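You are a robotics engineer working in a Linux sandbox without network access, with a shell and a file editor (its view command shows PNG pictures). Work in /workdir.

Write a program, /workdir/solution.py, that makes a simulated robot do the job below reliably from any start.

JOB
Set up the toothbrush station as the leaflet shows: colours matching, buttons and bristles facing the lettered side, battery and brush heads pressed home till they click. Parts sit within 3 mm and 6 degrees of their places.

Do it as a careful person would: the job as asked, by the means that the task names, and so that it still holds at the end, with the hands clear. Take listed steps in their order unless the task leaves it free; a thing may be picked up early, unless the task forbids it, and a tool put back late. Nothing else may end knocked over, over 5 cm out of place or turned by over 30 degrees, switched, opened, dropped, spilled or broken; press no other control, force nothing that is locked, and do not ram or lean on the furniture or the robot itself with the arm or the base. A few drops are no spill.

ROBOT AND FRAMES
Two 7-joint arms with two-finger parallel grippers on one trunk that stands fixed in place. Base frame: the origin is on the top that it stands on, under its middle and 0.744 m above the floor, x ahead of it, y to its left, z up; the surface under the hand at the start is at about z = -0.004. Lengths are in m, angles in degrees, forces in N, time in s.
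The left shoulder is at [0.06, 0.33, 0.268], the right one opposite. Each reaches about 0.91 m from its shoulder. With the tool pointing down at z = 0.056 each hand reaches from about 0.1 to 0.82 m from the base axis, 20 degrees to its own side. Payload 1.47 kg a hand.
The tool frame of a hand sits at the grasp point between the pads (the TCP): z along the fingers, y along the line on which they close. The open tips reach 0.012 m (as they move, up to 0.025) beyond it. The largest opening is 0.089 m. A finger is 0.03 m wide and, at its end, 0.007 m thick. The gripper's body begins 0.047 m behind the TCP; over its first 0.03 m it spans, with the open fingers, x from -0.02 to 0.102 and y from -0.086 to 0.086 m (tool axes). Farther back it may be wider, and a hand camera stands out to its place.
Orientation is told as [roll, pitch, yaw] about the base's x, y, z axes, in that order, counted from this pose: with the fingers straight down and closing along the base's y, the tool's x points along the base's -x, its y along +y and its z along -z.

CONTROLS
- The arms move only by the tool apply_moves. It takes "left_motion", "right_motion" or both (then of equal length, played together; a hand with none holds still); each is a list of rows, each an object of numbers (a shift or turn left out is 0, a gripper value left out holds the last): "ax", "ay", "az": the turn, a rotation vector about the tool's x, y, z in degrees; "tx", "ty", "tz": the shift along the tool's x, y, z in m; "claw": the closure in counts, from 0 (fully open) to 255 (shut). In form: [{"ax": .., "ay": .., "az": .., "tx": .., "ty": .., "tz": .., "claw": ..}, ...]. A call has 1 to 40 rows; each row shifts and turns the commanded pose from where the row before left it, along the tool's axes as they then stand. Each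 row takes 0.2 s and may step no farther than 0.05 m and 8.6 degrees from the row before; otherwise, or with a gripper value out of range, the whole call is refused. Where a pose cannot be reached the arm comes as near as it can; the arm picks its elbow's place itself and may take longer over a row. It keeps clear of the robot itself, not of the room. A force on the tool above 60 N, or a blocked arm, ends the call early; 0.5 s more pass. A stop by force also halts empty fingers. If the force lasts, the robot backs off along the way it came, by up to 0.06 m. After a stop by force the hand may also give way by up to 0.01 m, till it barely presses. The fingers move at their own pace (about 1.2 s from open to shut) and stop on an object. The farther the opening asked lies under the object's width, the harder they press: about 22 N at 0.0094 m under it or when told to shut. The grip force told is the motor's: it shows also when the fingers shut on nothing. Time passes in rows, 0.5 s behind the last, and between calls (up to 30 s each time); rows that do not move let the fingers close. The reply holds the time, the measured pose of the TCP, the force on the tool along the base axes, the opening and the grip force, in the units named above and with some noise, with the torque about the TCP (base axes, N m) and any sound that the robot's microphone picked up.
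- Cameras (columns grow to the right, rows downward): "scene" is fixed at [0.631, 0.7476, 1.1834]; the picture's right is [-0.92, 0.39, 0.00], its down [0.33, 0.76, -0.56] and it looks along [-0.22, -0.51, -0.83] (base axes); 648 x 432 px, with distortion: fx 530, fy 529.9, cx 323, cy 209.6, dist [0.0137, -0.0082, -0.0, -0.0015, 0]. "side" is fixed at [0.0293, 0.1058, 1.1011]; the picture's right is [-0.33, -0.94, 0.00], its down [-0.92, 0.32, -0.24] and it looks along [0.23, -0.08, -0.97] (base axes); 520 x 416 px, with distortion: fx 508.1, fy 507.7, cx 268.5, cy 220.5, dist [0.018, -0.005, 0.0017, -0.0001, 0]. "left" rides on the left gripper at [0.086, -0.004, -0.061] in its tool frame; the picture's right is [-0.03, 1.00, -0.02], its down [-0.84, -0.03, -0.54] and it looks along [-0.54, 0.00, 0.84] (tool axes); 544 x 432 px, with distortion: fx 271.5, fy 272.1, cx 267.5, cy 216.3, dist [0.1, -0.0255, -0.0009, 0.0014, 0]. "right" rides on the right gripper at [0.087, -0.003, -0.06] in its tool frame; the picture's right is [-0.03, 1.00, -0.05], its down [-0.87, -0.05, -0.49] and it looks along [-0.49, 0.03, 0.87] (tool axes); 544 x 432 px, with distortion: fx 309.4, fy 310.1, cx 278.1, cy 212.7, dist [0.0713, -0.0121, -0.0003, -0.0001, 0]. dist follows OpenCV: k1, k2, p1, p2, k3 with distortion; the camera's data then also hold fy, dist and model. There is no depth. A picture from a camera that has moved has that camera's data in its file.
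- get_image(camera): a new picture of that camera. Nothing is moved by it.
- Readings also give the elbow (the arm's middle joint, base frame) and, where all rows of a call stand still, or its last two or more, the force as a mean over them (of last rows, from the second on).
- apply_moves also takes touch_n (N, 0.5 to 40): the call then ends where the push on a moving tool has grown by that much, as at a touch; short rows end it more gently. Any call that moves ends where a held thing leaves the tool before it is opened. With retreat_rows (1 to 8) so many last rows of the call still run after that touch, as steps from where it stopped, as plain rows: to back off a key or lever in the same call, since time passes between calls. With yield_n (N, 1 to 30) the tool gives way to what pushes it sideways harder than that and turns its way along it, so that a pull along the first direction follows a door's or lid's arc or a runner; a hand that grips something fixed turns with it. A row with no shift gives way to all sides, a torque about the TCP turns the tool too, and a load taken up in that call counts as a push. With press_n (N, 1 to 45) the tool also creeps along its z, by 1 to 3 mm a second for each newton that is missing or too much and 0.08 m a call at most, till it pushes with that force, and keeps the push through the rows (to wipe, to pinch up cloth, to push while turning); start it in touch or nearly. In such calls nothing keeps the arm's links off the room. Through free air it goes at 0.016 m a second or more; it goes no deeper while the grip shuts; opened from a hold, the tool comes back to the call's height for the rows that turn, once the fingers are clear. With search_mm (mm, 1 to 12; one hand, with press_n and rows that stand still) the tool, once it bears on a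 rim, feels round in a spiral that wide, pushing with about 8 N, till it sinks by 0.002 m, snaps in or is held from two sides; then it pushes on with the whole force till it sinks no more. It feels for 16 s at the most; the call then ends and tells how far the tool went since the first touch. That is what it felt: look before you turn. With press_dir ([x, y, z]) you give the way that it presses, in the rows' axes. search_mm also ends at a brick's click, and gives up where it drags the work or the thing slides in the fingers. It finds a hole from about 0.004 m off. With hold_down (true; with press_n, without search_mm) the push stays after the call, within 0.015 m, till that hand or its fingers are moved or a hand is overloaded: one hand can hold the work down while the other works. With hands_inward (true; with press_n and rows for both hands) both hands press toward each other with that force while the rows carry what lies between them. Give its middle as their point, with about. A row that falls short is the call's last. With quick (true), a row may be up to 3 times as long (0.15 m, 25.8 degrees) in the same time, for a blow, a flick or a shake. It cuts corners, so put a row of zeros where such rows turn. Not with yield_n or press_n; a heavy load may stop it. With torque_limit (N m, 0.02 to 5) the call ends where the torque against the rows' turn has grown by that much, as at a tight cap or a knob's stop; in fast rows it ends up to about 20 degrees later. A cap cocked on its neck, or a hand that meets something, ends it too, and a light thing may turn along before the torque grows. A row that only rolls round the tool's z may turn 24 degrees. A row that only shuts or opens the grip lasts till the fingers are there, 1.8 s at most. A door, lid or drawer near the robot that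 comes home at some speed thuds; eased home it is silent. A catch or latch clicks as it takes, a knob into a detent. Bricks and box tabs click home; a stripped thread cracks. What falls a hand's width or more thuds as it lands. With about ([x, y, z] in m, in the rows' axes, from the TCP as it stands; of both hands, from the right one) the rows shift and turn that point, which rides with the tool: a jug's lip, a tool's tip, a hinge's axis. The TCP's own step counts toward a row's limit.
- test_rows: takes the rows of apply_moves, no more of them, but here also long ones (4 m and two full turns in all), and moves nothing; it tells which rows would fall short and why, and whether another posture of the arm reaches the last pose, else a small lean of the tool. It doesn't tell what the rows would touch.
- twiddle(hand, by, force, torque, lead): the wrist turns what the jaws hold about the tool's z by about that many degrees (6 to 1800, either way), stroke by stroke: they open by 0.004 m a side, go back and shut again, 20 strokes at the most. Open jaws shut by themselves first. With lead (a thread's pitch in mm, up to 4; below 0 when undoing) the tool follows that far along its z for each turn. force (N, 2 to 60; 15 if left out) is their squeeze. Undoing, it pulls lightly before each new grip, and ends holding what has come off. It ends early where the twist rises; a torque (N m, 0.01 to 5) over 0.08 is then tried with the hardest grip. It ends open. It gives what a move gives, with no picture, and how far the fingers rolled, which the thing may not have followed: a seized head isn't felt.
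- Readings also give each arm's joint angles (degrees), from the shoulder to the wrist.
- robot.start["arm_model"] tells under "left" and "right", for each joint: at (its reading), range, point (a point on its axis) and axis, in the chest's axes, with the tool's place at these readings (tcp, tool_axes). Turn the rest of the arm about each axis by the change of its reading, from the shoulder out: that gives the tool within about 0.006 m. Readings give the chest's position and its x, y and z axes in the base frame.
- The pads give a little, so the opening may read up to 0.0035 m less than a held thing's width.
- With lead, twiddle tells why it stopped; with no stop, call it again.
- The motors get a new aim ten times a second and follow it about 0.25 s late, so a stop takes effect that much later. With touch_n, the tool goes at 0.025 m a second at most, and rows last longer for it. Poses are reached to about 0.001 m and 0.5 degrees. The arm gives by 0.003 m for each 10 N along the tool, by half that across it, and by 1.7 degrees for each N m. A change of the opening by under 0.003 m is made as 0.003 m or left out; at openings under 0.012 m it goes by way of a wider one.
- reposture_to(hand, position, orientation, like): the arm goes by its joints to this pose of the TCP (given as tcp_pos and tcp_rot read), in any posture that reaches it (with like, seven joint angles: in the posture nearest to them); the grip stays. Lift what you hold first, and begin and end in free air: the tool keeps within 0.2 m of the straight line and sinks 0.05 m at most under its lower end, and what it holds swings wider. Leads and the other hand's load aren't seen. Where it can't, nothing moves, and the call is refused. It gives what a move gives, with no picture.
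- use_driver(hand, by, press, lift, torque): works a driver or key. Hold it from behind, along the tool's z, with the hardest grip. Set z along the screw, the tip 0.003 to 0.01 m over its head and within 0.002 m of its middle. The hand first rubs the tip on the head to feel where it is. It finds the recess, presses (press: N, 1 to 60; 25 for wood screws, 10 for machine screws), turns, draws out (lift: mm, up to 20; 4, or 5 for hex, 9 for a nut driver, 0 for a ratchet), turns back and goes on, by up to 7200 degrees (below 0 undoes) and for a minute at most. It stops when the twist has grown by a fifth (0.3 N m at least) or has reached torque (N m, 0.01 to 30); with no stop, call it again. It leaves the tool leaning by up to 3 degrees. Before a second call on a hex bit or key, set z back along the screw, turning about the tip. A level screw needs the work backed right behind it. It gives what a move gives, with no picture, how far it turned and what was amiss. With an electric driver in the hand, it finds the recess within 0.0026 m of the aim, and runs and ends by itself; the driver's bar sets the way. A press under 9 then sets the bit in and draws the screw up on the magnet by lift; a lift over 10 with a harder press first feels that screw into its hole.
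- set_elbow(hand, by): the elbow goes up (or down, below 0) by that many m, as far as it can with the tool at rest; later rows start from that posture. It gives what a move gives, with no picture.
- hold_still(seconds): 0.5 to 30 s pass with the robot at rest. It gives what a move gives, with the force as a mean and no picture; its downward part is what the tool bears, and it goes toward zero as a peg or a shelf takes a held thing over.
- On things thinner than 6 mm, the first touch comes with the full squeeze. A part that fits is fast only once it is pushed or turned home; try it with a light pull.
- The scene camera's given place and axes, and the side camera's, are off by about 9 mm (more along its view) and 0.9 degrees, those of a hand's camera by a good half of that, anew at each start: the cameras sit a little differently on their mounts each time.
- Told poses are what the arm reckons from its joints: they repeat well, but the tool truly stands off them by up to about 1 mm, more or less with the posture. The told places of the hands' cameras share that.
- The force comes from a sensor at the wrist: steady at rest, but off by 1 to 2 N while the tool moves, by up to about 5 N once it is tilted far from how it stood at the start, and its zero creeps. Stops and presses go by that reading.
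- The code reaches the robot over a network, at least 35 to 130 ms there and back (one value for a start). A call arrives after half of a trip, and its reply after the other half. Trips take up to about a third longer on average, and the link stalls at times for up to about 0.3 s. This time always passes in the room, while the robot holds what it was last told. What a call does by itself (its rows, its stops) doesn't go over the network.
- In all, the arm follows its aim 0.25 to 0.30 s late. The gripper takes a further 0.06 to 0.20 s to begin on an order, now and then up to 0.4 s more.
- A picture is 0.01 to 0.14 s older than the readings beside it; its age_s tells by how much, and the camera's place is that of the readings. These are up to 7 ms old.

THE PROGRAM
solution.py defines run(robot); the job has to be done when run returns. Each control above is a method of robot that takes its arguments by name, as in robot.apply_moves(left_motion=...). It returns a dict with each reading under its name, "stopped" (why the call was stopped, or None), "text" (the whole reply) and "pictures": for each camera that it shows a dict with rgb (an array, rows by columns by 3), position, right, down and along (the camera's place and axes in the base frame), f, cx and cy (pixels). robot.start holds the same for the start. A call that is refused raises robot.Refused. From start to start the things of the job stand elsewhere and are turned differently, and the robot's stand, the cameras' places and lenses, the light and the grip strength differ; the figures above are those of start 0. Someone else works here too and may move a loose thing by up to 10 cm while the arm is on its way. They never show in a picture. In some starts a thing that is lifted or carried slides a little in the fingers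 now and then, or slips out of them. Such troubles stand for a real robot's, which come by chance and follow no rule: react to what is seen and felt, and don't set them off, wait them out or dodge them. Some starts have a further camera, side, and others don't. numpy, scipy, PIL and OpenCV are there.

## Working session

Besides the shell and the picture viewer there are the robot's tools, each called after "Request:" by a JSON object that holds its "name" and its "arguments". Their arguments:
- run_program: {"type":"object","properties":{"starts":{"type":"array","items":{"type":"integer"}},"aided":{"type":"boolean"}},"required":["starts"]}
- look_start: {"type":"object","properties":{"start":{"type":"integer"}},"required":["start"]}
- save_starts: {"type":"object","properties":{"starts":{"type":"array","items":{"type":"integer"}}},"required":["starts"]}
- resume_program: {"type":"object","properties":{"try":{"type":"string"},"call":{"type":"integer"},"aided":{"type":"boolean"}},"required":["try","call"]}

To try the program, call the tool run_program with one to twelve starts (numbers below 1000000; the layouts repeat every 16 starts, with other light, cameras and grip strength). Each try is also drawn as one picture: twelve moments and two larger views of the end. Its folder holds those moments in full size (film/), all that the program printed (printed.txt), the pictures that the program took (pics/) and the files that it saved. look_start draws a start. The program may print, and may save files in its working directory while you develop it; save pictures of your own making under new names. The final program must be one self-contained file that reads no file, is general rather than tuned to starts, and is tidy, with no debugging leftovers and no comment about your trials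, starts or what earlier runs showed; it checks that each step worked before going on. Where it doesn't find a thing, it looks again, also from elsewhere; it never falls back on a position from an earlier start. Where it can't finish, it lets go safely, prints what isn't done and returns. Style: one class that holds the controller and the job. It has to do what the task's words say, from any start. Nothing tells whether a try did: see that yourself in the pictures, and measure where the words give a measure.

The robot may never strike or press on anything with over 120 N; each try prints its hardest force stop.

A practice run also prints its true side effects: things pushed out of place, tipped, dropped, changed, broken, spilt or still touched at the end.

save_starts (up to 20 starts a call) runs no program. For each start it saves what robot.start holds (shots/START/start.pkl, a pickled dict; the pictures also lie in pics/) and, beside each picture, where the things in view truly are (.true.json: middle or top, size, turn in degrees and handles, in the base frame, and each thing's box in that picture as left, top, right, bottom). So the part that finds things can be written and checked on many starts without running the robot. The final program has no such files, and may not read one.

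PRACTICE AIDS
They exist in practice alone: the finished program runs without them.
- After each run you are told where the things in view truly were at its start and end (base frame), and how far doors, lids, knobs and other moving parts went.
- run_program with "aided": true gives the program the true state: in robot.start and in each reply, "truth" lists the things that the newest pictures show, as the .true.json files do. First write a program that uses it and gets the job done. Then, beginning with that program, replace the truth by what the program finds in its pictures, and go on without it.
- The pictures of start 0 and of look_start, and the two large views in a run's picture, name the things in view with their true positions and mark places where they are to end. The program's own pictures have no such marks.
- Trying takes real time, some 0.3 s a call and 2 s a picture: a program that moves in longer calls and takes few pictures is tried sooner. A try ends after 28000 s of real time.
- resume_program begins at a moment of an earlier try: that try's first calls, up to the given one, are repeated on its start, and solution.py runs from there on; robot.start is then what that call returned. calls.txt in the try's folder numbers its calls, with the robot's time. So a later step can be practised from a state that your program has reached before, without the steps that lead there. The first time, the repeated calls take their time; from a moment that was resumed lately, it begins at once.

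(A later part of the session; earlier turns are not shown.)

```bash
cd /workdir && ls && wc -l src/*.py && cat src/h_job.py
```

```text
dev
pics
runs
shots
solution.py
src
start0
viz
  280 src/a_geometry.py
  100 src/b_models.py
  228 src/c_vision.py
  135 src/d_search.py
  205 src/e_arm.py
  225 src/f_control.py
  233 src/g_seeing.py
  455 src/h_job.py
 1861 total
    # ------------------------------------------------------------ choosing moves

    def seats(self, thing):
        """The poses in which a part is home."""
        place = apply(self.things[thing.carrier].pose, thing.seat * self.scale)
        return [placed(self.base.pose, place) @ turn("z", spin) for spin in thing.twins]

    def seat_of(self, thing, near):
        return max(self.seats(thing), key=lambda pose: np.sum(pose[:3, :3] * near[:3, :3]))

    def on_seat(self, thing, pose):
        """Tells whether a part with this pose stands in its seat or on its rim."""
        if pose is None or not self.things[thing.carrier].done or lean(pose) > 30:
            return False
        return np.hypot(*(pose - self.seat_of(thing, pose))[:2, 3]) < 0.006

    def picks(self, thing, room):
        """The grasps for which there is room, the best first; poorer kinds only for want of good ones."""
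        picks, holds = [], thing.holds
        kinds = [(0.008, 0, 0), (0.008, 0.007, 3), (0.008, -0.007, 3)]
        if lying := lean(thing.pose) > 45:
            length = thing.skin[:, 2].max()
            holds = length * np.array([0.55, 0.68, 0.42, 0.28] if length > 0.06 else [0.5, 0.66])
            kinds.append((0.002, 0, 2))
        for (dip, edge, worse), (rank, hold) in itertools.product(kinds, enumerate(holds)):
            if worse and any(pick.cost < 5 for pick in picks):
                break
            options = list(grasps(thing, self.scale, hold, dip, edge))
            for width, play in itertools.product({round(grasp.width, 2) for grasp in options}, (0.018, 0.009)):
                group = [grasp for grasp in options if round(grasp.width, 2) == width]
                opening = min(group[0].width + play, WIDEST)
                costs, rolls = work_cost(room, self.hand.arm, [grasp.tool for grasp in group], opening)
                for grasp, cost, roll in zip(group, costs, rolls):
                    blind = 1.5 * ramp(abs(grasp.spin), 25, 75) * (len(thing.twins) == 1 and not lying)
                    cost += (worse + blind + (grasp.pitch / (40 if lying else 25)) ** 2 + 0.6 * rank
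                             + 14 * grasp.loss + 20 * width - 50 * (play - 0.018))
                    picks.append(altered(grasp, thing=thing, opening=opening, cost=cost, roll=roll,
                                         poses=[grasp.tool]))
            picks = self.ranked(picks)
        return picks

    def moves(self, thing, room, picks, goals):
        """Each pick paired with each goal of the part, with their cost."""
        moves = []
        for width in {round(pick.width, 3) for pick in picks}:
            group = [(pick, goal, goal @ inverse(thing.pose) @ pick.tool)
                     for pick in picks if round(pick.width, 3) == width for goal in goals]
            group = [option for option in group if points_down(option[2])]
            if group:
                costs, rolls = work_cost(room, self.hand.arm, [tool for _, _, tool in group], width + 0.009)
                moves += [altered(pick, goal=goal, poses=[pick.tool, tool],
                                  later=2 * ramp(np.hypot(goal[0, 3], 1.5 * goal[1, 3]), 0.45, 0.65),
                                  cost=pick.cost + cost + ((roll - pick.roll) / 200) ** 2)
                          for (pick, goal, tool), cost, roll in zip(group, costs, rolls)]
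        return moves

    def free_places(self, thing, room, rotation):
        """Poses on the table for a part that is tipped so, with much room and in good reach."""
        grid, shoulder = GROUND[::8, ::8].reshape(-1, 2), self.hand.arm.points[0, :2]
        grid = grid[(grid[:, 0] > 0.14) & (grid[:, 0] < 0.6) & (np.abs(grid[:, 1] - 0.64 * shoulder[1]) < 0.295)]
        free = room_left(room, np.c_[grid, np.full(len(grid), self.level + 0.015)], 0)
        merit = (free - 0.15 * np.abs(np.linalg.norm(grid - shoulder, axis=1) - 0.32)
                 - 0.08 * np.linalg.norm(grid - thing.pose[:2, 3], axis=1))
        merit[free < 0.055] = -1
        places = []
        while len(places) < 6 and merit.max() > -1:
            places.append((*grid[merit.argmax()], self.level))
            merit[np.linalg.norm(grid - places[-1][:2], axis=1) < 0.09] = -1
        return [resting(thing, turn("z", yaw) @ rotation, self.scale, place)
                for place in places for yaw in range(0, 360, 20)]

    def home_moves(self, thing):
        """The moves of a standing part into its seat; a box goes by its broad faces."""
        if lean(thing.pose) > 45:
            return []
        room, seats = self.room(thing), self.seats(thing)
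        picks = [pick for pick in self.picks(thing, room) if thing.spins != SQUARE or pick.width < 0.028]
        return self.moves(thing, room, picks[:500 // len(seats)], seats)

    def aside_moves(self, thing):
        """The moves of a part into the open, each with the cost that it leaves for later."""
        room, rotation = self.room(thing), levelled(thing)
        picks, places = self.picks(thing, room), self.free_places(thing, room, rotation)
        moves = self.moves(thing, room, picks[:10], places)
        if lean(rotation) < 45 or not picks:
            return moves
        upright = tipping(rotation[:3, 2 if lean(rotation) < 135 else 1]) @ rotation
        steep = [altered(grasp, cost=0, roll=0) for grasp in grasps(thing, self.scale, picks[0].hold)
                 if grasp.pitch in (-30, 53)]
        now, steep = ([pick for pick in group if points_down(upright @ inverse(thing.pose) @ pick.tool)]
                      for group in (picks, steep))
        next_picks = self.moves(thing, room, steep, places)
        for move in moves:
            move.later = 7 + 4 * thing.shifts + min([20] + [pick.cost for pick in next_picks if pick.goal is move.goal])
        return moves + self.moves(thing, room, now[:14], self.free_places(thing, room, upright))

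    def best_move(self, planner, thing):
        """The best move that a planner finds, or None; changes hands where that is worth it."""
        working, plans = self.hand, []
        for self.hand in sorted(self.hands.values(), key=lambda hand: hand is not working):
            change = 3 * (self.hand is not working)
            if not (plans and plans[0][0] < change) and (moves := self.ranked(planner(thing))):
                plans.append((moves[0].total + change, self.hand.name, moves))
        self.hand = working
        for _, name, moves in sorted(plans):
            self.use(name)
            if move := self.first_reachable(moves):
                return move
        return None

    def blocker(self, thing, pose):
        """The other part that leaves too little room to grip a part at this pose, if there is one."""
        def tightness(*away):
            picks = self.picks(altered(thing, pose=pose), self.room(thing, *away))
            return (picks[0].cost if picks else 30) + sum(5 + 8 * other.done for other in away)

        middle = apply(pose, thing.skin.mean(0) * self.scale)
        burdened = {other.carrier for other in self.parts if other.done}
        near = [other for other in self.others(thing, self.base) if other.name != thing.carrier
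                and not other.clicked and other.name not in burdened
                and np.hypot(*(self.cloud(other).mean(0) - middle)[:2]) < 0.12]
        best, least = None, tightness()
        for other in near if least > 6 else ():
            if (cost := tightness(other)) < least:
                best, least = other, cost
        return best

    # ------------------------------------------------------------ handling parts

    def seize(self, pick):
        """Grips a part after a last look at it."""
        thing, tips = pick.thing, apply(pick.tool, UP * tip_reach(pick.width))
        rise = self.cloud(thing)[:, 2].max() - tips[2] + 0.02
        note("PLAN", thing.name, "cost", round(pick.cost, 1), "pitch", pick.pitch, "spin", round(pick.spin), "open", round(pick.opening, 3), show(getattr(pick, "goal", None)))
        self.grip(pick.opening)
        self.travel(raised(pick.tool, rise), [pick.tool])
        turning = 3 * (thing.twins != ALL_ROUND or lean(thing.pose) > 45)
        fit = self.fit([self.look()], thing, thing.pose, (1.5, 1.5, 0, 0, 0, turning))
        if fit.quality < 0.3:
            raise RuntimeError(f"the {thing.name} is no longer where it was")
        tool = fit.pose @ inverse(thing.pose) @ pick.tool
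        thing.pose = fit.pose
        self.hand.failures.append((pick.tool, 5))  # until it has worked
        if np.ptp(self.cloud(thing)[:, 2]) < 0.01:
            self.go(raised(tool, rise - 0.008), raised(tool, 0.003), touch_n=6)
            self.lower(raised(tool, -0.006), 2.5)
            self.go(raised(self.hand.aim, 0.001 + tip_reach(pick.width) - tip_reach(pick.opening)))
        else:
            self.go(raised(tool, rise - 0.008), tool, touch_n=6)
        self.grip(0)
        note("gripped", round(pick.width, 4), self.opening())
        if not -0.007 < self.opening() - pick.width < 0.005 or self.opening() < 0.003:
            raise RuntimeError(f"the fingers did not close on the {thing.name}")
        self.hand.failures.pop()
        pose = inverse(placed(tool, self.tool()[:3, 3])) @ thing.pose
        pose = shift(y=-apply(pose, UP * pick.hold * self.scale)[1]) @ pose
        self.load = Record(thing=thing, pose=pose, origin=thing.pose, width=self.opening(), rise=rise)

    def take(self, pick):
        """Grips a part and lifts it clear."""
        self.seize(pick)
        thing = pick.thing
        thing.done = False
        self.go(raised(self.hand.aim, 0.03 + thing.entry * self.on_seat(thing, thing.pose)))

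    def let_go(self):
        """Opens the fingers a little and draws them up from the part."""
        load, self.load = self.load, None
        load.thing.pose = self.tool() @ load.pose
        self.grip(load.width + 0.013)
        self.go(raised(self.hand.aim, load.rise))

    def lower(self, goal, force):
        """Goes slowly toward a pose, until it bears with a force, and eases off."""
        self.follow(stepped([self.hand.aim, goal], 0.0015, 1), touch_n=force)
        if self.tool()[2, 3] - self.hand.aim[2, 3] > 0.002:
            self.follow([self.tool()])

    def watch_load(self, view):
        """Sees how the load sits in the fingers, where it may have slid."""
        load, yaw = self.load, heading(view.tool[:3, 1]) - 90
        pads, before = apply(inverse(load.pose), UP * 0.015), view.tool @ load.pose
        rolls = 3 * (load.thing.spins == ALL_ROUND != load.thing.twins)
        firm, slid = (self.fit([view], load.thing, before, spread, pads, yaw)
                      for spread in ((1, 0.7, 0, 0, 1, rolls), (3, 0.7, 4, 0, 4, rolls)))
        has_slid = slid.quality > firm.quality + 0.07 and apart(before, slid.pose)[0] > 0.002
        fit = slid if has_slid else firm
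        if fit.quality > 0.15:
            load.pose = inverse(view.tool) @ fit.pose

    def set_down(self, goal):
        """Puts the load on the table, in a given pose."""
        tool = goal @ inverse(self.load.pose)
        self.travel(raised(tool, 0.045), [tool])
        self.watch_load(self.look())
        tool = goal @ inverse(self.load.pose)
        self.follow([raised(tool, 0.035), raised(tool, 0.012)], touch_n=4)
        self.lower(raised(tool, -0.005), 2.5)
        self.let_go()

    def set_aside(self, thing):
        """Moves a part that has just been located into the open, or first what is in its way."""
        other = self.blocker(thing, thing.pose) or self.blocker(thing, self.seats(thing)[0])
        if other and not other.done:
            self.locate(other)
        thing = other or thing
        if not (move := self.best_move(self.aside_moves, thing)):
            raise RuntimeError(f"there is no room to take the {thing.name}")
        self.take(move)
        thing.shifts = (thing.shifts + 1) * (lean(move.goal) > 45)
        self.set_down(move.goal)

    def align(self, thing):
        """Looks at the load and at its seat; returns the pose of the tool that seats it."""
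        view, carrier = self.look(), self.things[thing.carrier]
        self.watch_load(view)
        spread = (2, 2, 0, 0, 0, 0.5) if carrier is self.base else (1, 1, 0, 0, 0, 0)
        under = self.fit([view], carrier, carrier.pose, spread, thing.seat * self.scale)
        if under.quality < 0.22 and under.share > 0.1:
            self.upset = True
            raise RuntimeError(f"the seat of the {thing.name} has moved")
        carrier.pose = under.pose
        return self.seat_of(thing, view.tool @ self.load.pose) @ inverse(self.load.pose)

    def peck(self, thing, tool, offsets):
        """Lowers the load, each time a little elsewhere; tells whether it got past the rim."""
        gap = thing.entry * self.scale + 0.002
        for along, across in offsets:
            aim = shift(*(along * np.cross(tool[:3, 1], UP) + across * tool[:3, 1]) * MM) @ tool
            self.go(raised(self.hand.aim, 0.002), raised(aim, gap + 0.003))
            self.lower(raised(aim, -0.003), 4)
            gap = self.tool()[2, 3] - tool[2, 3]
            note("GAP", thing.name, (along, across), round(gap * 1000, 1))
            if gap < thing.inside * self.scale or self.clicked:
                if gap > 0.002 and not thing.clicks:
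                    self.lower(raised(self.hand.aim, -gap - 0.003), 5)
                return True
        return False

    def feel_round(self, thing, tool):
        """Bears lightly on a rim and feels round for the way in; tells whether the load sank in."""
        self.play([{"tx": 0.0}] * 8, press_n=8, search_mm=4, press_dir=(-self.hand.aim[2, :3]).tolist())
        self.arrived(self.tool())
        note("GAP2", thing.name, ((self.tool() - tool)[:3, 3] * 1000).round(1))
        return self.tool()[2, 3] - tool[2, 3] < thing.inside * self.scale or self.clicked

    def press_home(self, thing, tool):
        """Presses straight down, ever harder, till a part clicks or the tool is past a pose."""
        first, start, rest = self.hand.aim, self.tool(), self.read("wrist_force")
        for _ in range(25):
            force = self.read("wrist_force") - rest
            if self.clicked or force[2] > FIRM or self.tool()[2, 3] < tool[2, 3] - 0.005:
                break
            aside = force[:2] * GIVE / 2 - (self.tool() - start)[:2, 3]
            aim = shift(*aside, -min((FIRM + 4 - force[2]) * GIVE, 0.003)) @ self.hand.aim
            self.play(rows_through([self.hand.aim, aim]))
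            self.hand.aim = self.tool() if self.reading["stopped"] else aim
        note("PRESS", self.clicked, (self.read("wrist_force") - rest).round(), ((self.tool() - tool)[:3, 3] * 1000).round(1))
        thing.clicked = self.clicked
        self.follow([raised(first, self.tool()[2, 3] - first[2, 3])])

    def press_on_top(self, thing):
        """Presses a part home with the shut fingertips."""
        top = apply(self.seat_of(thing, thing.pose), UP * thing.skin[:, 2].max() * self.scale)
        yaw = heading(-self.hand.aim[:3, 0])
        turns = np.array(list(itertools.product((0, -90, 90, 180), (0, -15, 15))))
        tools = [tool_pose(top, yaw + spin, pitch) @ shift(z=-tip_reach(0)) for spin, pitch in turns]
        costs = work_cost(self.room(thing), self.hand.arm, tools, 0)[0] + np.abs(turns) @ (0.01, 0.2)
        tool = tools[costs.argmin()]
        self.travel(raised(tool, 0.03), [tool])
        self.grip(0)
        self.clicked = False
        self.lower(raised(tool, -0.003), 3)
        self.press_home(thing, tool)
        self.go(raised(tool, 0.03))

    def insert(self, thing, goal):
        """Brings the load over its seat, lowers it in and presses it home if it has to click."""
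        hover = thing.entry * self.scale + 0.011
        tool = goal @ inverse(self.load.pose)
        self.travel(raised(tool, hover), [tool])
        self.clicked = False
        for offsets in PECKS:
            tool = self.align(thing)
            if apart(raised(tool, hover), self.tool())[0] > 0.0025:
                self.go(raised(tool, hover))
                tool = self.align(thing)
            if self.peck(thing, tool, offsets) or (offsets is PECKS[-1] and self.feel_round(thing, tool)):
                break
            self.go(raised(self.hand.aim, 0.008), raised(tool, hover))
        else:
            raise RuntimeError(f"the {thing.name} does not go in")
        if thing.clicks:
            self.press_home(thing, tool)
        self.let_go()

    def straighten(self, thing):
        """Turns a seated handle till it faces the front; if it has its head, then by that."""
        held = next((other for other in self.parts if other.clicked and other.carrier == thing.name), thing)
        change = placed(self.seat_of(thing, thing.pose), thing.pose[:3, 3]) @ inverse(thing.pose)
        pick = self.first_reachable(self.picks(held, self.room(held)))
        if pick is None:
            raise RuntimeError(f"there is no room to turn the {thing.name}")
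        self.seize(pick)
        self.go(change @ self.hand.aim)
        self.let_go()

    # ------------------------------------------------------------ checking

    def judge(self, views, thing):
        """Finds a part on its seat in some views and tells whether it is down in it."""
        thing.done = True  # so that it is fitted along with its carrier
        self.refit(views, self.base, (2, 2, 0, 0, 0, 0.5))
        if thing.carrier != "base":
            self.refit(views, self.things[thing.carrier], (1, 1, 0, 0, 0, 0))
        seat = self.seats(thing)[0]
        starts = [seat, raised(seat, thing.entry / 3), raised(seat, thing.entry)]
        starts += [seat @ turn("z", yaw) for yaw in range(30, 360, 30) if len(thing.twins) == 1]
        fits = [self.fit(views, thing, start, (1.5, 1.5, 2, 1, 1, 6 * (thing.twins != ALL_ROUND)))
                for start in starts]
        fit = max(fits, key=lambda fit: fit.quality + 0.05 * (fit is fits[0]))
        off = (fit.pose - seat)[:3, 3]
        note("CHECK", thing.name, round(fit.quality, 2), (off * 1000).round(1), round(lean(fit.pose), 1), round(wrap(heading(fit.pose[:3, 0]) - heading(seat[:3, 0])), 1))
        if fit.quality < 0.3:
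            thing.pose = shift(*seat[:2, 3] + 0.01, self.level)
            return False
        proud = off[2] > (0.0025 if thing.clicks else 0.004)
        is_down = np.hypot(*off[:2]) < 0.0028 and lean(fit.pose) < 4 and not proud
        thing.pose = placed(squared(fit.pose), (*fit.pose[:2, 3], seat[2, 3])) if is_down else fit.pose
        return is_down

    def inspect(self, thing):
        """Looks whether a part is home, in doubt a second time; tells how far it is turned amiss."""
        views = []
        for farther in (0.0, 0.04):
            thing.pose = self.seats(thing)[0]
            views += self.close_views(thing, farther)
            thing.done = self.judge(views, thing)
            if thing.clicked and not thing.done:
                thing.pose, thing.done = self.seats(thing)[0], True
            amiss = apart(thing.pose, self.seat_of(thing, thing.pose))[1]
            if thing.done and (amiss < 3.5 or thing.spins != ALL_ROUND or len(thing.twins) > 1):
                return 0.0
        return amiss * thing.done

    def check(self, thing):
        """Inspects a part; in its seat it is turned to the front or pressed home, if need be."""
        for _ in range(2):
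            amiss = self.inspect(thing)
            gap = (thing.pose - self.seats(thing)[0])[2, 3]
            if amiss:
                self.straighten(thing)
            elif thing.clicks and not thing.clicked and self.on_seat(thing, thing.pose) and gap < thing.inside:
                self.press_on_top(thing)
            else:
                return
        thing.done = self.inspect(thing) < 6 and thing.done

    def review(self):
        """Finds the station again and checks what stands loose on it."""
        middle = apply(self.base.pose, UP * 0.03)
        yaw = heading(-self.hand.aim[:3, 0])
        views = [self.look_at(middle, 0.38, yaw + spin, 20) for spin in (0, 60, -60)]
        self.refit(views, self.base, (6, 6, 0, 0, 0, 3), [find_base(views, self.level)])
        for thing in self.parts:
            if thing.done and thing.carrier == "base" and not thing.clicked:
                self.check(thing)
        self.upset, self.finished = False, not self.undone()

    # ------------------------------------------------------------ the job

    def free_hand(self):
        """After a step has gone wrong: puts any load down in the open and lifts the hand."""
        if self.load:
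            self.go(raised(self.hand.aim, np.clip(0.3 - self.hand.aim[2, 3], 0.001, 0.04)))
            thing, room = self.load.thing, self.room()
            thing.pose = self.hand.aim @ self.load.pose
            hold = Record(tool=self.hand.aim, width=self.load.width, cost=0, roll=self.read("joint angles")[6])
            move = self.first_reachable(
                self.moves(thing, room, [hold], self.free_places(thing, room, levelled(thing))))
            self.set_down(move.goal if move else self.load.origin)
        else:
            self.grip(self.opening() + 0.012)
            self.follow([raised(self.hand.aim, np.clip(0.3 - self.hand.aim[2, 3], 0.001, 0.06))])

    def recover(self, thing, offset):
        """Finds a part that has fallen, and takes it off the station if it lies there."""
        station = footprint(self.cloud(self.base), 0.004)
        if thing.pose is not None and (footprint(self.cloud(thing), 0.12) & station).any():
            self.upset = True
            if self.on_seat(thing, thing.pose):
                self.check(thing)
        if not self.on_seat(thing, thing.pose):
            self.locate(thing, offset)
        if (footprint(self.cloud(thing), 0) & station).any() and not self.on_seat(thing, thing.pose):
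            self.set_aside(thing)
        else:
            self.dropped = None

    def move_on(self, thing, offset):
        """Finds a part and makes the next move toward its seat."""
        if not self.on_seat(thing, thing.pose):
            self.locate(thing, offset)
        if self.on_seat(thing, thing.pose):
            self.check(thing)
            if thing.done or not self.on_seat(thing, thing.pose):
                return
        move = self.best_move(self.home_moves, thing)
        if move is None or (move.cost > 8 and self.blocker(thing, thing.pose)):
            self.set_aside(thing)
            return
        self.take(move)
        self.insert(thing, move.goal)
        self.check(thing)

    def undone(self):
        return [thing for thing in self.parts if not thing.done]

    def step(self, offset):
        """Does the next thing that is to do; the offset shifts the places from which it searches."""
        keep_state(self)
        if self.trouble:
            self.free_hand()
            self.trouble = None
        if not self.ready:
            self.get_ready(offset)
        elif self.dropped:
            self.recover(self.dropped, offset)
        elif self.upset or not self.undone():
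            self.review()
        else:
            self.move_on(self.undone()[0], offset)

    def attempt(self, action, *arguments):
        try:
            action(*arguments)
        except (RuntimeError, self.robot.Refused) as trouble:
            note("TROUBLE", trouble, where())
            self.trouble = str(trouble)

    def run(self):
        fewest, fruitless = len(self.parts), 0
        while not self.finished and fruitless < 20:
            self.attempt(self.step, (0, 0.04, -0.04, 0.02, -0.02)[fruitless % 5])
            fruitless = 0 if len(self.undone()) < fewest else fruitless + 1
            fewest = min(fewest, len(self.undone()))
        if self.undone():
            print("Not done:", ", ".join(thing.name for thing in self.undone()), f"({self.trouble})")
        if self.trouble:
            self.attempt(self.free_hand)
        self.attempt(self.park)


def run(robot):
    StationSetup(robot).run()
```

```bash
cd /workdir && cat src/a_geometry.py src/b_models.py
```

```text
"""Sets up the toothbrush station in the leaflet's order.

Everything is located by fitting the outlines of simple solids to the pictures of the hand
cameras, whose mounts are first calibrated on the station base. Poses are 4 x 4 matrices in the
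robot's base frame, in metres. A thing's own frame has its origin in the middle of its foot,
z up and its front (lettering, button, bristles) toward -y.
"""
import itertools
import re
from types import SimpleNamespace as Record

import cv2
import numpy as np
from scipy import ndimage
from scipy.spatial import cKDTree
from scipy.spatial.transform import Rotation

MM = 0.001
UP = np.array([0.0, 0.0, 1.0])
SIDES = {"left": 1, "right": -1}
UNSEEN = "unseen"  # the colour of a solid that hides others but whose own outline is not used


# ---------------------------------------------------------------- poses

def shift(x=0.0, y=0.0, z=0.0):
    pose = np.eye(4)
    pose[:3, 3] = x, y, z
    return pose


def turn(axis, degrees):
    i, j = {"x": (1, 2), "y": (2, 0), "z": (0, 1)}[axis]
    cos, sin = np.cos(np.radians(degrees)), np.sin(np.radians(degrees))
    pose = np.eye(4)
    pose[i, i], pose[i, j], pose[j, i], pose[j, j] = cos, -sin, sin, cos
    return pose


def twist(step):
    """The pose made of a shift step[:3] and a rotation vector step[3:6]."""
    pose = shift(*step[:3])
    pose[:3, :3] = Rotation.from_rotvec(step[3:6]).as_matrix()
    return pose


def untwist(pose):
    return np.r_[pose[:3, 3], Rotation.from_matrix(pose[:3, :3]).as_rotvec()]


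def inverse(pose):
    return np.linalg.inv(pose)


def apply(pose, points):
    return np.asarray(points) @ pose[:3, :3].T + pose[:3, 3]


def placed(pose, position):
    pose = pose.copy()
    pose[:3, 3] = position
    return pose


def raised(pose, height):
    return shift(z=height) @ pose


def apart(first, second):
    """The distance and the angle (degrees) between two poses."""
    step = untwist(inverse(first) @ second)
    return np.linalg.norm(step[:3]), np.degrees(np.linalg.norm(step[3:]))


def stepped(poses, length, angle):
    """The poses after the first, with more put in between so that no step is too long."""
    result = []
    for first, second in zip(poses, poses[1:]):
        count = int(max(np.divide(apart(first, second), (length, angle)))) + 1
        step = untwist(inverse(first) @ second) / count
        result += [first @ twist(step * (i + 1)) for i in range(count)]
    return result


def wrap(degrees):
    return (degrees + 180.0) % 360.0 - 180.0


def heading(vector):
    return np.degrees(np.arctan2(vector[1], vector[0]))


def lean(pose):
    return np.degrees(np.arccos(np.clip(pose[2, 2], -1, 1)))


def tipping(vector):
    """The shortest turn that makes a vector point up."""
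    return twist(np.r_[0, 0, 0, unit(np.cross(vector, UP)) * np.arccos(np.clip(vector[2], -1, 1))])


def squared(pose):
    """A pose's rotation, with its steepest axis made plumb."""
    axis = np.abs(pose[2, :3]).argmax()
    return tipping(pose[:3, axis] * np.sign(pose[2, axis])) @ placed(pose, (0, 0, 0))


def unit(vectors):
    return vectors / np.maximum(np.linalg.norm(vectors, axis=-1, keepdims=True), 1e-12)


def altered(record, **changes):
    return Record(**{**vars(record), **changes})


def tool_pose(position, yaw, pitch=0.0):
    """Fingers down, the camera looking toward yaw; a positive pitch raises the camera."""
    return shift(*position) @ turn("z", yaw) @ turn("y", pitch + 180)


# ---------------------------------------------------------------- solids (given in mm)

def lathe(colour, profile, at=(0, 0), bore=0.0):
    """A turned solid; the profile lists (height, radius) from the bottom up."""
    z, r = np.array(profile, float).T * MM
    return Record(form="lathe", colour=colour, at=np.array([*at, 0]) * MM, z=z, r=r, bore=bore * MM)


def block(colour, x, y, z, rounding=0.0):
    """A box over the ranges x, y and z, with rounded edges."""
    low, high = np.sort(np.array([x, y, z], float), axis=1).T * MM
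    return Record(form="block", colour=colour, at=(low + high) / 2, half=(high - low) / 2,
                  rounding=rounding * MM)


def panel(colour, radius, half_angle, z):
    """A patch on the front of a cylinder, left out of the cylinder's colour."""
    return Record(form="panel", colour=colour, at=np.zeros(3), r=radius * MM,
                  angle=np.radians(half_angle), z=np.array(z) * MM)


def pocket(at, half_x, half_y, wall, z):
    """Four walls round a rectangular opening."""
    x, y = at
    long = (x - half_x - wall, x + half_x + wall)
    short = (y - half_y, y + half_y)
    return ([block("grey", long, (y + s * half_y, y + s * (half_y + wall)), z) for s in (-1, 1)]
            + [block("grey", (x + s * half_x, x + s * (half_x + wall)), short, z) for s in (-1, 1)])


def distance(solid, points):
    """How far points lie outside a solid (below zero inside)."""
    p = points - solid.at
    if solid.form == "block":
        q = np.abs(p) - solid.half + solid.rounding
        x, y, z = q[..., 0], q[..., 1], q[..., 2]
        outside = np.sqrt(np.maximum(x, 0) ** 2 + np.maximum(y, 0) ** 2 + np.maximum(z, 0) ** 2)
        return outside + np.minimum(np.maximum(np.maximum(x, y), z), 0) - solid.rounding
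    if solid.form == "panel":
        return np.ones(p.shape[:-1])
    rho, z = np.hypot(p[..., 0], p[..., 1]), p[..., 2]
    radial = rho - np.interp(z, solid.z, solid.r)
    if solid.bore:
        radial = np.maximum(radial, solid.bore - rho)
    return np.maximum(radial, np.maximum(solid.z[0] - z, z - solid.z[-1]))


def fractions(length, spacing):
    count = max(1, int(round(length / spacing)))
    return (np.arange(count) + 0.5) / count


def around(angles, radius, z):
    angles, radius, z = np.broadcast_arrays(angles, radius, z)
    return np.stack([radius * np.cos(angles), radius * np.sin(angles), z], -1)


def grazing(solid, points, first, second, eye):
    """The points of an edge between two faces where only one shows, and the outward normals.

    Of a grey wall only the upright faces stand out from the deck.
    """
    a = np.sum(first * (eye - points), -1, keepdims=True)
    b = np.sum(second * (eye - points), -1, keepdims=True)
    shows = [(facing > 0) * (np.abs(other[..., 2:]) if solid.colour == "grey" else 1)
             for facing, other in ((a, second), (b, first))]
    keep = (shows[0] != shows[1])[:, 0]
    return points[keep], unit((shows[0] - shows[1]) * (a * second - b * first))[keep]


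def lathe_contours(solid, eye, spacing):
    corners = np.array([(solid.bore, solid.z[0]), *zip(solid.r, solid.z), (solid.bore, solid.z[-1])])
    sides = np.roll(corners, -1, 0) - corners
    normals = unit(np.stack([sides[:, 1], -sides[:, 0]], 1))
    reach, bearing = np.hypot(eye[0], eye[1]), np.arctan2(eye[1], eye[0])
    for i, (r, z) in enumerate(corners):
        if r == 0:
            continue
        angles = 2 * np.pi * fractions(2 * np.pi * r, spacing)
        yield grazing(solid, around(angles, r, z), around(angles, *normals[i - 1]),
                      around(angles, *normals[i]), eye)
        out, up = normals[i]
        level = out * r - up * (eye[2] - z)
        if abs(level) < abs(out) * reach:
            along = corners[i] + np.outer(fractions(np.hypot(*sides[i]), spacing), sides[i])
            for sign in (-1, 1):
                angles = np.full(len(along), bearing + sign * np.arccos(level / (out * reach)))
                yield around(angles, *along.T), around(angles, out, up)


def block_contours(solid, eye, spacing):
    half, axes = solid.half - solid.rounding, np.eye(3)
    for k, a, b in itertools.product(range(3), (-1, 1), (-1, 1)):
        first, second = a * axes[k - 1], b * axes[k - 2]
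        along = np.outer(2 * fractions(2 * half[k], spacing) - 1, axes[k])
        edge = (along + first + second) * half
        points, normals = grazing(solid, edge, first, second, eye)
        yield points + solid.rounding * normals, normals
        if solid.colour == "dark" and min(unit(eye - edge[0]) @ np.c_[first, second]) > 0.25:
            normals = np.tile(unit(np.cross(axes[k], eye - edge[0])), (len(edge), 1))
            yield edge + solid.rounding * unit(first + second), normals


def panel_contours(solid, eye, spacing):
    height = solid.z[1] - solid.z[0]
    z = solid.z[0] + height * fractions(height, spacing)
    for sign in (-1, 1):
        angles = np.full(len(z), sign * solid.angle - np.pi / 2)
        points = around(angles, solid.r, z)
        seen = np.sum(around(angles, 1, 0) * unit((eye - points) * [1, 1, 0]), 1) > 0.4
        yield points[seen], sign * unit(np.cross(eye - points, UP))[seen]
    angles = solid.angle * (2 * fractions(2 * solid.angle * solid.r, spacing) - 1) - np.pi / 2
    for sign, z in zip((-1, 1), solid.z):
        points = around(angles, solid.r, z)
        seen = np.sum(around(angles, 1, 0) * unit(eye - points), 1) > 0.3
        normals = sign * unit(np.cross(around(angles + np.pi / 2, 1, 0), eye - points))
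        yield points[seen], normals[seen]


CONTOURS = {"lathe": lathe_contours, "block": block_contours, "panel": panel_contours}


def outline(solids, eye, spacing):
    """Points, outward normals and colours of the borders that show from the eye."""
    pieces = [(p + s.at, n, np.full(len(p), i)) for i, s in enumerate(solids)
              if s.colour != UNSEEN and not hasattr(s, "backdrop")
              for p, n in CONTOURS[s.form](s, eye - s.at, spacing)]
    points, normals, owners = (np.concatenate(column) for column in zip(*pieces))
    colours = np.array([s.colour for s in solids])[owners]
    merges = np.array([s.form != "panel" and s.colour != "grey" for s in solids])[owners]
    steps = np.r_[0.5, 1.5:15:1.5, 15:48:3] * MM
    start = (points + 0.7 * MM * normals)[:, None]
    ray = unit(eye - points)[:, None] * steps[:, None]
    keep = np.ones(len(points), bool)
    for index, solid in enumerate(solids):
        near = keep & (distance(solid, points) < steps[-1]) & ((owners != index) | (solid.form == "lathe"))
        keep[near] = distance(solid, start[near] + ray[near]).min(1, initial=1) > 0
        alike = near & keep & (colours == solid.colour) & merges
        keep[alike] = distance(solid, start[alike] - ray[alike]).min(1, initial=1) > 0
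    return points[keep], normals[keep], colours[keep]


def skin(solids, spacing):
    """Points spread over the faces of solids."""
    clouds = []
    for solid in solids:
        if solid.form == "block":
            axes = [np.linspace(-1, 1, int(2 * h / spacing) + 2) for h in solid.half]
            grid = np.stack(np.meshgrid(*axes), -1).reshape(-1, 3)
            clouds.append(solid.at + solid.half * grid[np.abs(grid).max(1) == 1])
        elif solid.form == "lathe":
            heights = np.linspace(solid.z[0], solid.z[-1], int(np.ptp(solid.z) / spacing) + 2)
            rings = [(np.interp(z, solid.z, solid.r), z) for z in heights]
            rings += [(r, solid.z[-1]) for r in np.arange(solid.bore, solid.r[-1], spacing)]
            for r, z in rings:
                angles = 2 * np.pi * fractions(2 * np.pi * r + 4 * spacing, spacing)
                clouds.append(solid.at + around(angles, r, z))
    return np.concatenate(clouds)


# ---------------------------------------------------------------- the kit (nominal size, mm)

# Hue, its tolerance and the usual saturation of the kit's colours.
HUES = {"pink": (338, 14, 0.4), "blue": (216, 15, 0.45), "green": (122, 24, 0.45),
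        "teal": (177, 15, 0.45), "yellow": (46, 11, 0.7), "orange": (29, 9, 0.6)}
# Mixtures of red, green and blue in which small marks stand out from what is round them.
TINTS = {"stripe": (-0.07, 0.05, 0.02), "lamps": (-0.09, 0.18, -0.09), "print": (0.05, 0, 0)}
SOCKETS = {"blue": (-110, -25), "pink": (-50, -25), "green": (10, -25)}
DECK = 22
SHOULDER, NECK = 134, 143  # heights on a handle at which its collar and its head sit
BASE = [block("light", (-149.6, 149.6), (-69.8, 69.8), (0, DECK), 7),
        *(lathe(colour, [(DECK, 18.3), (45, 18.3)], at, 14.3) for colour, at in SOCKETS.items()),
        *pocket((-80, 44), 35.9, 11.7, 3.2, (DECK, 34.2)), *pocket((45, 44), 20.7, 8.8, 3.2, (DECK, 34.2)),
        lathe("grey", [(DECK, 15.3), (33, 15.3)], (115, 42), 12.1),
        lathe("grey", [(DECK, 28), (29.2, 28)], (90, -22), 24)]
ALL_ROUND = tuple(range(0, 360, 15))
SQUARE = (0, 90, 180, 270)
# How a part may be tipped when it rests: on its foot, its back, a side, its front, the other side.
RESTS = [np.eye(4), *(turn("x", -90) @ turn("z", roll) for roll in SQUARE)]
LEDGES = (DECK, 34, 45)  # heights on the station on which a fallen part may come to rest


def part(name, solids, beacons, seat, entry, holds, **traits):
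    """Describes a part.

    beacons: colours by which it is spotted, with their y and z. seat: its place on its carrier.
    entry: how far it goes in, and how near to the end it has passed all rims.
    holds: heights for the fingertips, the best first. spins: the sides from which it can be taken.
    twins: the turns that leave it the same. mark: a colour, points and their normal, which tell
    its front or top. lifts: heights of what it may stand on. least: what a sighting must score.
    """
    usual = dict(carrier="base", spins=ALL_ROUND, twins=ALL_ROUND, mark=None, clicks=False,
                 rests=RESTS[:2], may_lie=True, lifts=(0,), least=0.72)
    return Record(name=name, solids=solids, skin=skin(solids, 4 * MM), seat=np.array(seat) * MM,
                  beacons=[(colour, np.array([0, y, z]) * MM) for colour, y, z in beacons],
                  entry=entry[0] * MM, inside=entry[1] * MM, holds=np.array(holds) * MM,
                  pose=None, done=False, clicked=False, shifts=0, merit=0.0, missed=[], **{**usual, **traits})


def patch(x, y, z):
    return skin([block(UNSEEN, x, y, z)], 1.5 * MM)


def make_parts():
    """The parts in the leaflet's order."""
    parts = [
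        part("battery", [block("dark", (-34.7, 34.7), (-10.7, 10.7), (0, 34), 1.6)], [("black", 0, 17)],
             (-80, 44, DECK), (12, 11), [20, 24], spins=SQUARE, twins=(0, 180), clicks=True, least=0.88,
             rests=RESTS[:3], mark=("lamps", patch((-16, 16), (-3, 3), (34, 34)), (0, 0, 1))),
        part("timer", [lathe("orange", [(0, 11.3), (7.9, 11.3)]),
                       lathe(UNSEEN, [(7.9, 10), (70.7, 10)]),
                       lathe("orange", [(70.7, 11.3), (78.4, 11.3)])], [("orange", 0, 76)],
             (115, 42, DECK), (11, 6), [56], mark=("orange", patch((0, 0), (0, 0), (15, 19)), (0, -1, 0))),
        part("floss", [block("teal", (-19.3, 19.3), (-7.6, 7.6), (0, 45.4), 3.3)], [("teal", 0, 28)],
             (45, 44, DECK), (12, 6.5), [23, 28], spins=SQUARE, twins=(0, 180), rests=RESTS[:3],
             mark=("print", patch((-12, 12), (-8, -8), (27, 30)), (0, -1, 0))),
        part("cup", [lathe("any", [(0, 23), (74.3, 28)])], [("yellow", 0, 50)],
             (90, -22, DECK), (7, 4), [54], rests=RESTS[:2] + [turn("x", 180)], least=0.85)]
    for colour, at in SOCKETS.items():
        solids = [lathe(colour, [(0, 13.3), (105, 13.25), (118, 12.6), (128, 11.2), (SHOULDER, 9.5)]),
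                  panel(colour, 13.6, 42.3, (24, 112)),
                  lathe("any", [(SHOULDER, 5.3), (NECK, 5.3)]),
                  lathe("any", [(NECK, 2.3), (161, 2.3), (162.4, 1.2)])]
        parts.append(part(f"{colour} handle", solids, [(colour, 0, 120)], (*at, DECK), (23, 12), [96, 102],
                          twins=(0,), rests=RESTS,
                          mark=("white", patch((-5, 5), (-13, -13), (95, 100)), (0, -1, 0))))
    for colour in SOCKETS:
        parts.append(part(f"{colour} collar", [lathe(colour, [(0, 9.3), (7.8, 9.3)], bore=6.1)],
                          [(colour, 0, 5)], (0, 0, SHOULDER), (28, 5), [2], carrier=f"{colour} handle"))
    for colour in SOCKETS:
        solids = [lathe("any", [(0, 6.8), (20, 6.8), (38, 4.4), (58, 3.4)]),
                  block("any", (-5.4, 5.4), (-2.5, 2.5), (58, 81), 1.5),
                  block("any", (-4.3, 4.3), (-10.5, -2.5), (60, 78), 1),
                  block("stripe", (-1.2, 1.2), (-10.8, -10.4), (60, 78))]
        parts.append(part(f"{colour} handle's head", solids, [("bristles", -7, 76), ("pale", 0, 12)],
                          (0, 0, NECK), (19, 15.5), [57, 71], carrier=f"{colour} handle", spins=(0, 180),
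                          twins=(0,), clicks=True, least=0.85, rests=RESTS, may_lie=False, lifts=(10, 0)))
    return parts


PARKED_ARM = [(170, 50), (230, 95), (620, 95)]
TRUNK = [lathe(UNSEEN, [(0, 50), (48, 50), (52, 36), (100, 36), (104, 22), (800, 22)], (-4, 0)),
         block(UNSEEN, (-110, 68), (-28, 28), (78, 102)),
         *(lathe(UNSEEN, [(0, 64), (12, 64), (22, 74), (320, 74)], (60, 330 * side)) for side in (-1, 1))]


def levelled(thing):
    """A thing's rotation, made to stand plumb or to lie level."""
    if thing.spins == SQUARE or abs(thing.pose[2, 2]) > 0.7:
        return squared(thing.pose)
    return tipping(unit(UP - thing.pose[2, 2] * thing.pose[:3, 2])) @ placed(thing.pose, (0, 0, 0))


def resting(thing, rotation, scale, spot):
    """The pose of a thing that is turned so and rests with its middle over a spot."""
    points = apply(rotation, thing.skin * scale)
    middle = (points.min(0) + points.max(0)) / 2
    return shift(*spot) @ shift(-middle[0], -middle[1], -points[:, 2].min()) @ rotation
```

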